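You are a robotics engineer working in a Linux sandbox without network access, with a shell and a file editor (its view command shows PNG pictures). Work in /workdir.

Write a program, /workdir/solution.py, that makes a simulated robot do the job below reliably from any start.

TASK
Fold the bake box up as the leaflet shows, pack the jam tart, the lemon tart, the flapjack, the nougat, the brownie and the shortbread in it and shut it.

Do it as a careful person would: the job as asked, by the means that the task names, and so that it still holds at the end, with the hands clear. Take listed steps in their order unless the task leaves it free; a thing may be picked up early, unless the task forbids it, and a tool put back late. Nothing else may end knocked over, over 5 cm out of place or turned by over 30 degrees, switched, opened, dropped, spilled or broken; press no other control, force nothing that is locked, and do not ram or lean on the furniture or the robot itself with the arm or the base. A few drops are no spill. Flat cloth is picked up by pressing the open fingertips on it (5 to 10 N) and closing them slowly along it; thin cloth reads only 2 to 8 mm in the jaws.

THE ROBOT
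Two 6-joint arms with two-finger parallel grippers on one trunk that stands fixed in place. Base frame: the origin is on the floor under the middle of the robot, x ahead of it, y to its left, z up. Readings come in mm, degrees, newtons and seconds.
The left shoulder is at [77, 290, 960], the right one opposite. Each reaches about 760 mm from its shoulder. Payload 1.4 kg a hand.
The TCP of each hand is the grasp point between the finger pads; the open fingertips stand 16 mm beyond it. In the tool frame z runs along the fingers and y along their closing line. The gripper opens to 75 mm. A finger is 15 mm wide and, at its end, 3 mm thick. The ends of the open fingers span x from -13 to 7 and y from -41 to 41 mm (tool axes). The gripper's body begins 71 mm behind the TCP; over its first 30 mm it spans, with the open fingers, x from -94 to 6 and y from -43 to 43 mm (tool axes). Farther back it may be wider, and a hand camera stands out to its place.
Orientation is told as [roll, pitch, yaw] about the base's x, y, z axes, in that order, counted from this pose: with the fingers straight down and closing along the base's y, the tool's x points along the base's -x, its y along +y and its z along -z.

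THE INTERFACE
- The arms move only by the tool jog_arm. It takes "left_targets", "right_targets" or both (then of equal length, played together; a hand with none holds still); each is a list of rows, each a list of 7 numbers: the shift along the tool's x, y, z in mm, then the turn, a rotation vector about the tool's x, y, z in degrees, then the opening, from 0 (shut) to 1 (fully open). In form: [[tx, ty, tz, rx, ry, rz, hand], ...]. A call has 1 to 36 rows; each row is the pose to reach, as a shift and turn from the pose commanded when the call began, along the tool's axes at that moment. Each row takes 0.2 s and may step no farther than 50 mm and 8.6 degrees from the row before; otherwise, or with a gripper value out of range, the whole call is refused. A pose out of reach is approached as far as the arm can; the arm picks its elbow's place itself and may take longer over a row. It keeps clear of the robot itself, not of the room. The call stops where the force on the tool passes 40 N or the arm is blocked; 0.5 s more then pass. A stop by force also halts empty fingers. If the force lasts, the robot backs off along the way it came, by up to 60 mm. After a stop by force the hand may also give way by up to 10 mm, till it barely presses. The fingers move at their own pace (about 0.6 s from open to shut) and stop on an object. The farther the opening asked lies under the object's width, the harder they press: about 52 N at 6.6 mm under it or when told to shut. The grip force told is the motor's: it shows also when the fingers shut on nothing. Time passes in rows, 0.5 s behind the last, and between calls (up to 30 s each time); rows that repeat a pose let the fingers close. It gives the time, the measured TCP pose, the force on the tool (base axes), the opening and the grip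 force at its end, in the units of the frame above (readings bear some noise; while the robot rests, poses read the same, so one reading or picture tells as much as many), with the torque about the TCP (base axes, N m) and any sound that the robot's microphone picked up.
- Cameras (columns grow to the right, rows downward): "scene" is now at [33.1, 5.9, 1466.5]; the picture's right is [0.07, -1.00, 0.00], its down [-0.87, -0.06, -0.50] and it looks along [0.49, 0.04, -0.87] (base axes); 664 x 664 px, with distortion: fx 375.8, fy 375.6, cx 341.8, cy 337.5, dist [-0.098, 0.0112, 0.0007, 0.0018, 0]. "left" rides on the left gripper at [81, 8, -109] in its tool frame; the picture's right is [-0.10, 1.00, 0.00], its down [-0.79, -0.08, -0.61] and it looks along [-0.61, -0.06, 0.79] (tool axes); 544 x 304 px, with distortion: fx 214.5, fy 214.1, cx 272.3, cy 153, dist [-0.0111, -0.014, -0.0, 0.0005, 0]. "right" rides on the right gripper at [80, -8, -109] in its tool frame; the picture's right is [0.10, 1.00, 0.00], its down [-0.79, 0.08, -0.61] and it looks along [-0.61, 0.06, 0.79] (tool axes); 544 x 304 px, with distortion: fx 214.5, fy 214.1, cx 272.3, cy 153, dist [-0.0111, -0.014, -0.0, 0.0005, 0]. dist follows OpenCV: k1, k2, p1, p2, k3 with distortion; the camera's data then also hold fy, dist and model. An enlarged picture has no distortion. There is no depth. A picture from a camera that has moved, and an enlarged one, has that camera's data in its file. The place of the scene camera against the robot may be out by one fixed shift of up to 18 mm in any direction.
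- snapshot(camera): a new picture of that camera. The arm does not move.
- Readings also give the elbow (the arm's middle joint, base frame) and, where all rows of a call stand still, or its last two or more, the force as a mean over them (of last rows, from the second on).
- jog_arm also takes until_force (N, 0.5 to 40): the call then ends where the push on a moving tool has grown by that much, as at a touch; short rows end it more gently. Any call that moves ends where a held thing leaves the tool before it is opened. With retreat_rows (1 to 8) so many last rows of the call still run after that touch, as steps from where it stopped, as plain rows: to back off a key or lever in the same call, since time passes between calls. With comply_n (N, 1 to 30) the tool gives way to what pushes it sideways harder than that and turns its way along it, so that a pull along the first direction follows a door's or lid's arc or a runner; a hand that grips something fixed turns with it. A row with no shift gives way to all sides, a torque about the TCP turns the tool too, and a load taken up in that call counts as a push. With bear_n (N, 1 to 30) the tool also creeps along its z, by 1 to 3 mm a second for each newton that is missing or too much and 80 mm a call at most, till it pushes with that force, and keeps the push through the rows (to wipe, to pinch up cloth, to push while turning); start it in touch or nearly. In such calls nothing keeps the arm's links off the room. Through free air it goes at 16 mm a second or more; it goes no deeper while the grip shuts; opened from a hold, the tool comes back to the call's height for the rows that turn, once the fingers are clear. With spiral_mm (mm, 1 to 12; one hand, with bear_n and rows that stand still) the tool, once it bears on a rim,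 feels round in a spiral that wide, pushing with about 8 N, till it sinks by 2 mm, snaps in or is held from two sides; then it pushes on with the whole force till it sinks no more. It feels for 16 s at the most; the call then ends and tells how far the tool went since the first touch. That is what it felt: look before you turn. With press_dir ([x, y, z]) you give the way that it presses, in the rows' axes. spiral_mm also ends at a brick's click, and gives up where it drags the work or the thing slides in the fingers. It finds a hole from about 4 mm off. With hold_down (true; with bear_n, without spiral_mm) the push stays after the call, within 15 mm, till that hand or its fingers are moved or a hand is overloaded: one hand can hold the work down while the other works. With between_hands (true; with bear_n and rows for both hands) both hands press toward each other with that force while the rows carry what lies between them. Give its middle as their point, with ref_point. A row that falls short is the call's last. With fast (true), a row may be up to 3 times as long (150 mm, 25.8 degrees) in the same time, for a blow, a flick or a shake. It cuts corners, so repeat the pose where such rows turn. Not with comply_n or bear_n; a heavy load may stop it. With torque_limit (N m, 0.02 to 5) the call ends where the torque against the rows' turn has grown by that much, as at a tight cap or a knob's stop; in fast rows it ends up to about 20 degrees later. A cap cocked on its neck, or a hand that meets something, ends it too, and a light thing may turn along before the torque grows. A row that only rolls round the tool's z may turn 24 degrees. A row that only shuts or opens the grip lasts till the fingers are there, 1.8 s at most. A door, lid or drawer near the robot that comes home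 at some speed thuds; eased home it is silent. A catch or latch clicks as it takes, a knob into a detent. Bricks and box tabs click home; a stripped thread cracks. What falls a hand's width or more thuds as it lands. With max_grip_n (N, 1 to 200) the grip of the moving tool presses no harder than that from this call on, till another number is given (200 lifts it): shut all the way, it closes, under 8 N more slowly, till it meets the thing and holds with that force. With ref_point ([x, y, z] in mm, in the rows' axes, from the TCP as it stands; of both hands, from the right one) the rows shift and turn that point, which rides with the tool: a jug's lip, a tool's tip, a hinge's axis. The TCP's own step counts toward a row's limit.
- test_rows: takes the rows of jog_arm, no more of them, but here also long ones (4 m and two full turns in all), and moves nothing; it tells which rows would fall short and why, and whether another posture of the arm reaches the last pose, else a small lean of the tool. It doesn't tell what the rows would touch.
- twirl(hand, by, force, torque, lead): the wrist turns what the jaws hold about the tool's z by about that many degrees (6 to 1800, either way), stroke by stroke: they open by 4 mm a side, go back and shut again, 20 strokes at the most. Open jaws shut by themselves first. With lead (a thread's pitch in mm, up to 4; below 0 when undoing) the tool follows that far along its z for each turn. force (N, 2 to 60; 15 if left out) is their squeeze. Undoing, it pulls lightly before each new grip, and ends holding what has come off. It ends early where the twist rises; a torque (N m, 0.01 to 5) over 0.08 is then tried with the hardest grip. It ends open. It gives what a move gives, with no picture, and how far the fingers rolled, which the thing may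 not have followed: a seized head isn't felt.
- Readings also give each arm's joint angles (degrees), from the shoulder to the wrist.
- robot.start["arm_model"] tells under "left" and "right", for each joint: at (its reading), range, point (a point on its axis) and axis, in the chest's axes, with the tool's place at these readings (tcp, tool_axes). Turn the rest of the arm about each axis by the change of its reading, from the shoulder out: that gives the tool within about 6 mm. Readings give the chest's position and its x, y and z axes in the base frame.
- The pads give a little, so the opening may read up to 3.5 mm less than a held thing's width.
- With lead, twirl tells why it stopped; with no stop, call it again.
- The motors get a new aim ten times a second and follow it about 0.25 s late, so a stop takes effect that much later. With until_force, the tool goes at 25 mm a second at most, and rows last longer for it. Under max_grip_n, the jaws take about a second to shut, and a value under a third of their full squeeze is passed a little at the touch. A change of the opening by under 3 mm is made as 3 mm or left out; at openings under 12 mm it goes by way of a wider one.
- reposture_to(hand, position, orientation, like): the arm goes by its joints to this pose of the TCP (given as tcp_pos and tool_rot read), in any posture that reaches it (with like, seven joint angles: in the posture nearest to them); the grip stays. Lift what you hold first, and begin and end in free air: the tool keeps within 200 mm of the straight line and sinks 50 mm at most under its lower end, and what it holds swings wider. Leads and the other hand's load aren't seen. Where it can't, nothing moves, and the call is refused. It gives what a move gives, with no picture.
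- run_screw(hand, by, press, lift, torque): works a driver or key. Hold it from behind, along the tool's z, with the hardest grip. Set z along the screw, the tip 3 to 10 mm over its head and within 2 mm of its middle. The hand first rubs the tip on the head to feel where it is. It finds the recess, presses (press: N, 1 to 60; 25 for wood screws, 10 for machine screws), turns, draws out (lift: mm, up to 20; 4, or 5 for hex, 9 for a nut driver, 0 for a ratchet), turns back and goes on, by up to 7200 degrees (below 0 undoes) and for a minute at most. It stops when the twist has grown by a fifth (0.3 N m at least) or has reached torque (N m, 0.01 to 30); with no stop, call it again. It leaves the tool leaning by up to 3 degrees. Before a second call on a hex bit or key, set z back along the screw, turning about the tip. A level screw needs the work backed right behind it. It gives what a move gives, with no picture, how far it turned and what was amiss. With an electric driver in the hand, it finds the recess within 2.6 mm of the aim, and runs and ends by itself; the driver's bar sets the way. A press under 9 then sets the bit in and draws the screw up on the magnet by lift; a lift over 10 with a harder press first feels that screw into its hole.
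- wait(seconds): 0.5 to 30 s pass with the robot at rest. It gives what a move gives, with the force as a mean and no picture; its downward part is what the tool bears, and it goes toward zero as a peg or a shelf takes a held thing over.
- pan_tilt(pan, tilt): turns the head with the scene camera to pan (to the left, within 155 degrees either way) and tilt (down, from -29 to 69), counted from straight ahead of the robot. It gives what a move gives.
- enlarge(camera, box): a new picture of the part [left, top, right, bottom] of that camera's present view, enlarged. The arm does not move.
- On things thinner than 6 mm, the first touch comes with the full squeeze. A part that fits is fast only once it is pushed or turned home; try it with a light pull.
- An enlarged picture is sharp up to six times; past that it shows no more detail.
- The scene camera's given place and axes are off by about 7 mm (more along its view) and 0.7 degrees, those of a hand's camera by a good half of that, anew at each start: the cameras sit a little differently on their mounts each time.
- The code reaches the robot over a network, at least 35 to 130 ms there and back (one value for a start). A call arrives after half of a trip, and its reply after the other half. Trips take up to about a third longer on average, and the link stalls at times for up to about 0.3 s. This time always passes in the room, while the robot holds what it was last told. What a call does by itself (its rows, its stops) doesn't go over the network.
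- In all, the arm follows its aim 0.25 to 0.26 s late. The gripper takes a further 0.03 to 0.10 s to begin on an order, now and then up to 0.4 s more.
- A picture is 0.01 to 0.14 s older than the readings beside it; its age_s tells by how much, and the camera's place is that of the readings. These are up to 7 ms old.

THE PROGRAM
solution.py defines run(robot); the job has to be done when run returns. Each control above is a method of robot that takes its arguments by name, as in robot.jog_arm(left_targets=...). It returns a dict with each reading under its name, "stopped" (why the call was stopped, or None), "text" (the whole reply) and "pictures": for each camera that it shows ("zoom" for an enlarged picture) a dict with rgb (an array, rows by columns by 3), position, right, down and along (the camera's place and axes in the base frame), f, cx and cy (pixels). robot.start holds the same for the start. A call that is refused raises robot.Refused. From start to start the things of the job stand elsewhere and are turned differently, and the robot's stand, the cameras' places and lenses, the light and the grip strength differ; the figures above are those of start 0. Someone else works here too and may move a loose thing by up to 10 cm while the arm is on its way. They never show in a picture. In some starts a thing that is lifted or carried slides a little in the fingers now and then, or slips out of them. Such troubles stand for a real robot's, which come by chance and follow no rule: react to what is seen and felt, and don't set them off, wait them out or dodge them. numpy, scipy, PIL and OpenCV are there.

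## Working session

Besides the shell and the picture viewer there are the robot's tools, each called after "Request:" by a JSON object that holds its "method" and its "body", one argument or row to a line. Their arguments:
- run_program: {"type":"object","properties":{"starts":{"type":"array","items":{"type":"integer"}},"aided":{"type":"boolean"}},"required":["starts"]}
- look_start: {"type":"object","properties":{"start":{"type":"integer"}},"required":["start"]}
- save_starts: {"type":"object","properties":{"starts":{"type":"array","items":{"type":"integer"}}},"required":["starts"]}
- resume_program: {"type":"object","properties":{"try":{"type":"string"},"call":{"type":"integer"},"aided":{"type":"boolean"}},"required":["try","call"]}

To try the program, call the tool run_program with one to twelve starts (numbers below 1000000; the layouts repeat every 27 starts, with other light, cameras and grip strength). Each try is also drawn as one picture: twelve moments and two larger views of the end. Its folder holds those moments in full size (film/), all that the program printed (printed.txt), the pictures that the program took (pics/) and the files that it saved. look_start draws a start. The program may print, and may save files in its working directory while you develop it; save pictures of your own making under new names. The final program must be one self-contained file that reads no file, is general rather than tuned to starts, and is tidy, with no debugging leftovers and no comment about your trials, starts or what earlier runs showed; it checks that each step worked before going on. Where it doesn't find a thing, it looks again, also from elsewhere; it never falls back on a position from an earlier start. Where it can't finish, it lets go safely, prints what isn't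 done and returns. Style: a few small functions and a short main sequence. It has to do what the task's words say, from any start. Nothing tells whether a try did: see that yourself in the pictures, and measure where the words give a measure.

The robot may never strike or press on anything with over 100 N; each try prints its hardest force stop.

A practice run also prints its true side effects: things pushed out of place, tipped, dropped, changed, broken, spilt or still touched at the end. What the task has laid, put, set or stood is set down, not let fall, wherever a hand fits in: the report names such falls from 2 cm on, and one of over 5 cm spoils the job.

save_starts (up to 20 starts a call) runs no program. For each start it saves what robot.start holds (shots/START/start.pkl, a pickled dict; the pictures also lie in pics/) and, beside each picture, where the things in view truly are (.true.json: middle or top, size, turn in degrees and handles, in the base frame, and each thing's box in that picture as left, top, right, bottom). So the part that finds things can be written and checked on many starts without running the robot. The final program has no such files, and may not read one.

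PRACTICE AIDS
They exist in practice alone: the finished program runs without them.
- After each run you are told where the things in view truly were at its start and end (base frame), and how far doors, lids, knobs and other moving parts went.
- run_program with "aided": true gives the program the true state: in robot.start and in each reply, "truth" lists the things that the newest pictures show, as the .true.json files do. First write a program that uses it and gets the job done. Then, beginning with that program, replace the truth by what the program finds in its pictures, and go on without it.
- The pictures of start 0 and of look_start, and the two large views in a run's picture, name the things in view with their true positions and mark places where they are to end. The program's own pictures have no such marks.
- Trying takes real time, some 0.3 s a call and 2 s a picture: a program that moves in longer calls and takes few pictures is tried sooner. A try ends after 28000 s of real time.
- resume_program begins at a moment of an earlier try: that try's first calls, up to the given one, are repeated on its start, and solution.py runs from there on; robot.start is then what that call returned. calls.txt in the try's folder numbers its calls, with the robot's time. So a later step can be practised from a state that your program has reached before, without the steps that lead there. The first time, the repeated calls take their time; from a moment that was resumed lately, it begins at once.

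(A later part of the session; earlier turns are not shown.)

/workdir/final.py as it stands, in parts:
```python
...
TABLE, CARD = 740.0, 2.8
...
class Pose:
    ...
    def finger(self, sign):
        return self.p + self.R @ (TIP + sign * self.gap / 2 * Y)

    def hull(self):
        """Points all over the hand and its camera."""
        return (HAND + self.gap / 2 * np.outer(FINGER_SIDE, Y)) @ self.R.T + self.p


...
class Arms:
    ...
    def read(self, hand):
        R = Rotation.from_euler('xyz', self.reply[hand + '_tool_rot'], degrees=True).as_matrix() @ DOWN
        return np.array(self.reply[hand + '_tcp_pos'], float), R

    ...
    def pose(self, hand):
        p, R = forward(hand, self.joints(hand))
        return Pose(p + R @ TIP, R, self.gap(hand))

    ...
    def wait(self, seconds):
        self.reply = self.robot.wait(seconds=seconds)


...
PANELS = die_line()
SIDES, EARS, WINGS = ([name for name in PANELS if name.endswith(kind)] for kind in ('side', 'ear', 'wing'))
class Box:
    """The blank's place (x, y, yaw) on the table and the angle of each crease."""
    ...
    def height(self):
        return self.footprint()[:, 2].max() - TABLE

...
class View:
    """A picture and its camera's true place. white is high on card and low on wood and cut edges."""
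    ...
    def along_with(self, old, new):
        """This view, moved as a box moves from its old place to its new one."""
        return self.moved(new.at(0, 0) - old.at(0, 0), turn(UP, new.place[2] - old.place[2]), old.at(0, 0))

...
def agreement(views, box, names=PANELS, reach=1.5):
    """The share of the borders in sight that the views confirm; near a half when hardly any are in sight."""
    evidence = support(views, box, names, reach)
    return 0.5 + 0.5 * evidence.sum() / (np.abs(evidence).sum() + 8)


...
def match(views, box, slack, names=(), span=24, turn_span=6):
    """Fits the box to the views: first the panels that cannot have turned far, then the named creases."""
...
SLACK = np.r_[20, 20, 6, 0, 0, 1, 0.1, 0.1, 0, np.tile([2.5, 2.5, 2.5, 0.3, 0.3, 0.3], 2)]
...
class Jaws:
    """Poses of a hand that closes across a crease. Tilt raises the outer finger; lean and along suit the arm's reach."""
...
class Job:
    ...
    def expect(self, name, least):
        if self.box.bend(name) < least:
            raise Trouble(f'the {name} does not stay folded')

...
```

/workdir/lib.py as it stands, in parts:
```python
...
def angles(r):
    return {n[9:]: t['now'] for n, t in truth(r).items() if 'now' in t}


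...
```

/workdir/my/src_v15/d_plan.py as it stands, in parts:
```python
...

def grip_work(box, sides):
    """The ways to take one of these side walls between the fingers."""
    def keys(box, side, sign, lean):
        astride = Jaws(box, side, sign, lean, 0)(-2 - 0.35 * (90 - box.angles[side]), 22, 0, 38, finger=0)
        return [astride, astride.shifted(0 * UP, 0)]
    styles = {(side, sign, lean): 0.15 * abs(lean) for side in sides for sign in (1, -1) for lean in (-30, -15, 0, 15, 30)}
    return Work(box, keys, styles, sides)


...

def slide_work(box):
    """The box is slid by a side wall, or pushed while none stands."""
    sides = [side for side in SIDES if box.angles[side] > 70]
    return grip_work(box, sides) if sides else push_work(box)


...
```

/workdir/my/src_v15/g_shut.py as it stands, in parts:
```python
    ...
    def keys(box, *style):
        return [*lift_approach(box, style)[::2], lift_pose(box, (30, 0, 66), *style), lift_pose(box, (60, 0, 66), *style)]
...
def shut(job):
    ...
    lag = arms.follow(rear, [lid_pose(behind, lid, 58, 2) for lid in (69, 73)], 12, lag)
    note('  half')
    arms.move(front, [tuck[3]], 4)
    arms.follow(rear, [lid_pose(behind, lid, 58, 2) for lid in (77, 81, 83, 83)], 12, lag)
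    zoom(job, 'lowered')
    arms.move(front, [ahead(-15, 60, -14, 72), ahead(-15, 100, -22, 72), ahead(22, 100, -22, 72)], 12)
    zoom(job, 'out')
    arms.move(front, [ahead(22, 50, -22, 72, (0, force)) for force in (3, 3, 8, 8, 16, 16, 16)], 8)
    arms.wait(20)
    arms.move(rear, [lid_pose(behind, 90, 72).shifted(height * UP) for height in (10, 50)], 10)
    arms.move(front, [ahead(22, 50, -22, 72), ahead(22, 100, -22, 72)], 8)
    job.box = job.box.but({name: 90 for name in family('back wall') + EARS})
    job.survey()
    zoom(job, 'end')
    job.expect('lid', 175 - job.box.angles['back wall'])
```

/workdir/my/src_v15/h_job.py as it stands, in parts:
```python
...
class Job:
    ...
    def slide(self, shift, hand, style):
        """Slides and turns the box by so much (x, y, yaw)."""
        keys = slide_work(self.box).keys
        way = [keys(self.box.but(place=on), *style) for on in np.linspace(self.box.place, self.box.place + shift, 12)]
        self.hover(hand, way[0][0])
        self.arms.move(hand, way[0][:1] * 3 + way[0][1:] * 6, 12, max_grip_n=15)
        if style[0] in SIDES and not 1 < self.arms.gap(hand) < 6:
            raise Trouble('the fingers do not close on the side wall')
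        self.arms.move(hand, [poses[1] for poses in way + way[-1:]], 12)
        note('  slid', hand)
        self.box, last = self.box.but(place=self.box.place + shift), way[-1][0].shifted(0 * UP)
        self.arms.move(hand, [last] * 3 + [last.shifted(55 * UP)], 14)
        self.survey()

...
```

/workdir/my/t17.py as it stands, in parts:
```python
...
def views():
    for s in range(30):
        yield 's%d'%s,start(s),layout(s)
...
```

View /workdir/my/w.jpg

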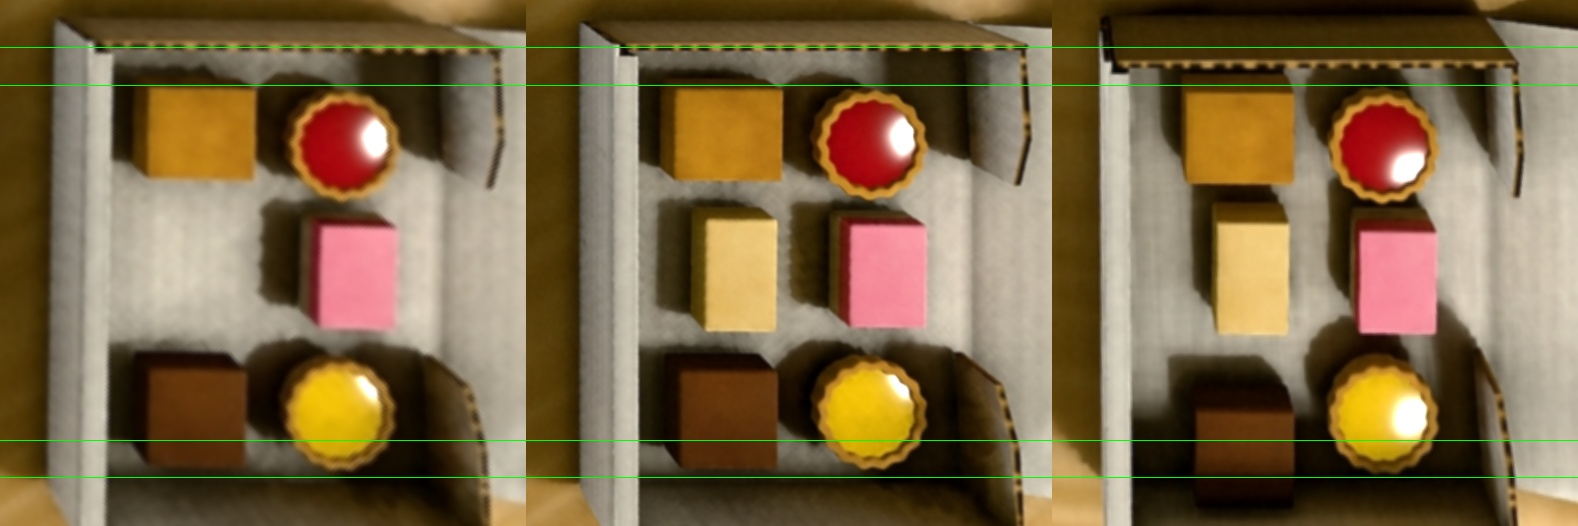

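```bash
cd /workdir && python3 - <<'E'
import re
def sub(f,a,b):
    s=open(f).read(); assert s.count(a)==1,(f,a); open(f,'w').write(s.replace(a,b))
sub('src/d_plan.py','''def grip_work(box, sides):
    """The ways to take one of these side walls between the fingers."""''','''def grip_work(box, sides, height=22):
    """The ways to take one of these side walls between the fingers, with their tips at this height."""''')
sub('src/d_plan.py','box.angles[side]), 22, 0, 38, finger=0)','box.angles[side]), height, 0, 38, finger=0)')
sub('src/d_plan.py','''def slide_work(box):
    """The box is slid by a side wall, or pushed while none stands."""''','''def slide_work(box, packed=False):
    """The box is slid by a side wall, with the fingers above what is packed in it, or pushed while no wall stands."""''')
sub('src/d_plan.py','return grip_work(box, sides) if sides','return grip_work(box, sides, 32 if packed else 22) if sides')
sub('src/h_job.py','keys = slide_work(self.box).keys','keys = slide_work(self.box, bool(self.packed)).keys')
E
grep -n "grip_work\|slide_work" src/*.py; for d in runs/08[0-9]_start* runs/09[0-5]_start*; do if grep -q "lowered\|half" $d/printed.txt 2>/dev/null; then echo "$d $(grep -i 'survey\|back wall' $d/printed.txt | tail -1 | cut -c1-260)"; fi; done | tail -30
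cat > my/endchk.py <<'E'
import sys,json,glob; sys.path.insert(0,'/workdir')
from final import *
def load(p):
    d=json.load(open(p[:-4]+'.json')); d['rgb']=cv2.imread(p)[...,::-1].copy(); return View(d)
TR={335:(370,133,4,86.8,87.4),336:(363,124,1,89,93.6),338:(385,130,5,89,93.6),353:(362,105,-5,87.7,94.9),332:(369,120,1,87.5,95),333:(385,135,-8,88.5,94),337:(420,60,-2,89,93.6),352:(378,123,2,89.2,93.4)}
for k in map(int,sys.argv[1:]):
    al=sorted(glob.glob(f'runs/098_start{k}/pics/*.png'),key=lambda f:int(f.split('/')[-1].split('_')[0]))[-3:]
    ang={n:90 for n in PANELS if n!='base'}
    true=Box(TR[k][:3],ang|{'back wall':TR[k][3],'lid':TR[k][4]}); views=[]; ag=[]
    for p in al:
        (s,),there=match([load(p)],true,(10,10,2,0,0,8,1.5,1.5,0),(),60,8); ag.append(round(agreement([s],there),2)); views.append(s.along_with(there,true))
    seen,b=match(views,Box(TR[k][:3],ang),SLACK,('back wall','lid'),36,8)
    print(k,ag,'true %.1f'%sum(TR[k][3:]),'seen %.1f + %.1f = %.1f'%(b.angles['back wall'],b.angles['lid'],b.angles['back wall']+b.angles['lid']),round(agreement(seen,b),2),flush=True)
E
export OMP_NUM_THREADS=1 OPENBLAS_NUM_THREADS=1; (timeout 70 python3 my/endchk.py 335 336 338 353 & timeout 70 python3 my/endchk.py 332 333 337 352; wait)
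```

```text
src/d_plan.py:98:def grip_work(box, sides, height=22):
src/d_plan.py:119:def slide_work(box, packed=False):
src/d_plan.py:122:    return grip_work(box, sides, 32 if packed else 22) if sides else push_work(box)
src/d_plan.py:134:    size, step, grips = np.array([17, 21, 37]), np.array([20, 20, 10]), slide_work(box)
src/e_fold.py:272:    hand, style = job.stage(grip_work(job.box, [name]), name)
src/h_job.py:93:        keys = slide_work(self.box, bool(self.packed)).keys
335 [np.float64(0.7), np.float64(0.77), np.float64(0.66)] true 174.2 seen 91.6 + 87.4 = 179.0 0.67
332 [np.float64(0.87), np.float64(0.79), np.float64(0.77)] true 182.5 seen 94.1 + 85.4 = 179.5 0.82
336 [np.float64(0.71), np.float64(0.81), np.float64(0.84)] true 182.6 seen 91.0 + 90.1 = 181.1 0.77
333 [np.float64(0.71), np.float64(0.81), np.float64(0.75)] true 182.5 seen 106.6 + 74.3 = 180.9 0.76
338 [np.float64(0.63), np.float64(0.76), np.float64(0.68)] true 182.6 seen 93.5 + 87.2 = 180.7 0.76
337 [np.float64(0.63), np.float64(0.73), np.float64(0.71)] true 182.6 seen 86.1 + 92.0 = 178.1 0.59
353 [np.float64(0.75), np.float64(0.79), np.float64(0.65)] true 182.6 seen 84.7 + 93.9 = 178.6 0.73
352 [np.float64(0.52), np.float64(0.75), np.float64(0.7)] true 182.6 seen 85.0 + 92.8 = 177.8 0.65
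```

```bash
cd /workdir && grep -l -i "half\|pressed\|home" runs/*/printed.txt | tr '\n' ' ' | cut -c1-1500; echo; grep -i -H "pressed\|  home" runs/*/printed.txt | tail -50 | cut -c1-200; echo; grep -n -B6 -A3 "note('  pressed\|note('  home" $(grep -l -i "pressed\|  home" runs/*/printed.txt | tail -1 | xargs dirname)/solution.py | cut -c1-190; grep -n -A14 "^def note" src/*.py my/dev_v5.py *.py | head -40 | cut -c1-220; grep -H "half" runs/*/printed.txt | tail -8 | cut -c1-200
```

```text
runs/014_start18/printed.txt runs/071_start33/printed.txt runs/071_start83/printed.txt runs/071_start90/printed.txt runs/071_start95/printed.txt runs/071_start96/printed.txt runs/073_start57/printed.txt runs/096_start345/printed.txt 

runs/014_start18/printed.txt:pressed [404. 189. -89.] [160.3]

my/dev_v5.py:12:def note(tag,h=None):
my/dev_v5.py-13-    A=D.job.arms; an=D.angles
my/dev_v5.py-14-    ch=' '.join('%s %.0f'%(SHORT[n],a) for n,a in an.items() if abs(a-D.last.get(n,0))>1.5)
my/dev_v5.py-15-    D.last.update({n:a for n,a in an.items() if abs(a-D.last.get(n,0))>1.5})
my/dev_v5.py-16-    pl=''
my/dev_v5.py-17-    if D.true is not None and (D.place is None or np.abs(D.true-D.place).max()>1.5): D.place=D.true; pl=str(D.true.round().astype(int))
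my/dev_v5.py-18-    out('%3.0f #%d'%(A.reply['time_s'],D.calls),tag,'|',ch,pl,'' if h is None else 'g %.1f f %.0f'%(A.gap(h),A.reply[h+'_finger_force']))
my/dev_v5.py-19-def slim(x):
my/dev_v5.py-20-    if not isinstance(x,View): return x
my/dev_v5.py-21-    return dict(picture=dict(x.picture),eye=x.eye,axes=x.axes,mask=np.packbits(np.isnan(x.white)),tool=(x.in_tool.eye,x.in_tool.axes) if hasattr(x,'in_tool') else None)
my/dev_v5.py-22-def fat(x):
my/dev_v5.py-23-    if isinstance(x,Box): return Box(x.place,x.angles)
my/dev_v5.py-24-    if not (isinstance(x,dict) and 'picture' in x): return x
my/dev_v5.py-25-    v=View(x['picture']); v.eye,v.axes=x['eye'],x['axes']; v.white[np.unpackbits(x['mask'])[:v.white.size].reshape(v.white.shape)>0]=np.nan
my/dev_v5.py-26-    if x['tool']: v.in_tool=copy.copy(v); v.in_tool.eye,v.in_tool.axes=x['tool']
--
dev.py:12:def note(tag,h=None):
dev.py-13-    A=D.job.arms; an=D.angles
dev.py-14-    ch=' '.join('%s %.0f'%(SHORT[n],a) for n,a in an.items() if abs(a-D.last.get(n,0))>1.5)
dev.py-15-    D.last.update({n:a for n,a in an.items() if abs(a-D.last.get(n,0))>1.5})
dev.py-16-    pl=''
dev.py-17-    if D.true is not None and (D.place is None or np.abs(D.true-D.place).max()>2.5): D.place=D.true; pl=str(D.true.round().astype(int))
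dev.py-18-    out('%3.0f #%d'%(A.reply['time_s'],D.calls)+(time.strftime(' %H:%M') if tag[:2] in('==','EN') else ''),tag,'|',ch,pl,'' if h is None else 'g %.1f f %.0f'%(A.gap(h),A.reply[h+'_finger_force']))
dev.py-19-    if tag.startswith('==') and D.job.box: save_state(tag)
dev.py-20-def save_state(tag):
dev.py-21-    j=D.job; c=j.cameras
dev.py-22-    if not os.path.exists('fixed.state'): pickle.dump(dict(zero=j.arms.zero,mounts=c.mounts,trims=c.trims,parked={k:slim(v) for k,v in c.parked.items()},table=j.table),open('fixed.state','wb'))
dev.py-23-    pickle.dump(dict(tag=tag,time=j.arms.reply['time_s'],clicks=j.arms.clicks,off=D.off,job={k:v for k,v in vars(j).items() if k not in('robot','arms','cameras','table')}),open('%04d_%.1f.state'%(D.calls,j.arms
dev.py-24-def slim(x):
dev.py-25-    if isinstance(x,list): return [slim(y) for y in x]
dev.py-26-    if not isinstance(x,View): return x
```

```bash
cd /workdir && python3 - <<'E'
def sub(f,a,b):
    s=open(f).read(); assert s.count(a)==1,(f,a); open(f,'w').write(s.replace(a,b))
sub('src/g_shut.py','    arms.wait(20)\n','    arms.wait(20)\n    ajar = arms.pose(front).finger(-ahead.sign)[2] > TABLE + 52\n')
sub('src/g_shut.py',"    job.expect('lid', 175 - job.box.angles['back wall'])\n","    job.expect('lid', 175 - job.box.angles['back wall'])\n    if ajar:\n        print('Not done: shut (the lid does not go all the way down)')\n")
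E
./mk.sh && python3 mkfinal.py && cp final.py solution.py && diff my/solution_096.py solution.py; python3 - <<'E'
from solution import *
b=Box((372,116,-34),{n:90 for n in SIDES+EARS+['front wall','wall top','inner wall']+WINGS}|{'back wall':25,'lid flap':50})
for p in (False,True):
    w=slide_work(b,p); print(p,[round(float(w.keys(b,*s)[0].hull()[:,2].min()-TABLE),1) for s in w.styles[:5]])
for sg in (1,-1):
    a=Jaws(b,'front wall',sg,10,0); print(a(22,50,-22,72).finger(-a.sign)[2]-TABLE)
E
```

```text
991,992c991,992
< def grip_work(box, sides):
<     """The ways to take one of these side walls between the fingers."""
---
> def grip_work(box, sides, height=22):
>     """The ways to take one of these side walls between the fingers, with their tips at this height."""
994c994
<         astride = Jaws(box, side, sign, lean, 0)(-2 - 0.35 * (90 - box.angles[side]), 22, 0, 38, finger=0)
---
>         astride = Jaws(box, side, sign, lean, 0)(-2 - 0.35 * (90 - box.angles[side]), height, 0, 38, finger=0)
1012,1013c1012,1013
< def slide_work(box):
<     """The box is slid by a side wall, or pushed while none stands."""
---
> def slide_work(box, packed=False):
>     """The box is slid by a side wall, with the fingers above what is packed in it, or pushed while no wall stands."""
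1015c1015
<     return grip_work(box, sides) if sides else push_work(box)
---
>     return grip_work(box, sides, 32 if packed else 22) if sides else push_work(box)
1570a1571
>     ajar = arms.pose(front).finger(-ahead.sign)[2] > TABLE + 52
1575a1577,1578
>     if ajar:
>         print('Not done: shut (the lid does not go all the way down)')
1663c1666
<         keys = slide_work(self.box).keys
---
>         keys = slide_work(self.box, bool(self.packed)).keys
False [18.5, 20.2, 22.0, 20.4, 19.0]
True [28.5, 30.2, 32.0, 30.4, 29.0]
50.0
50.0
```

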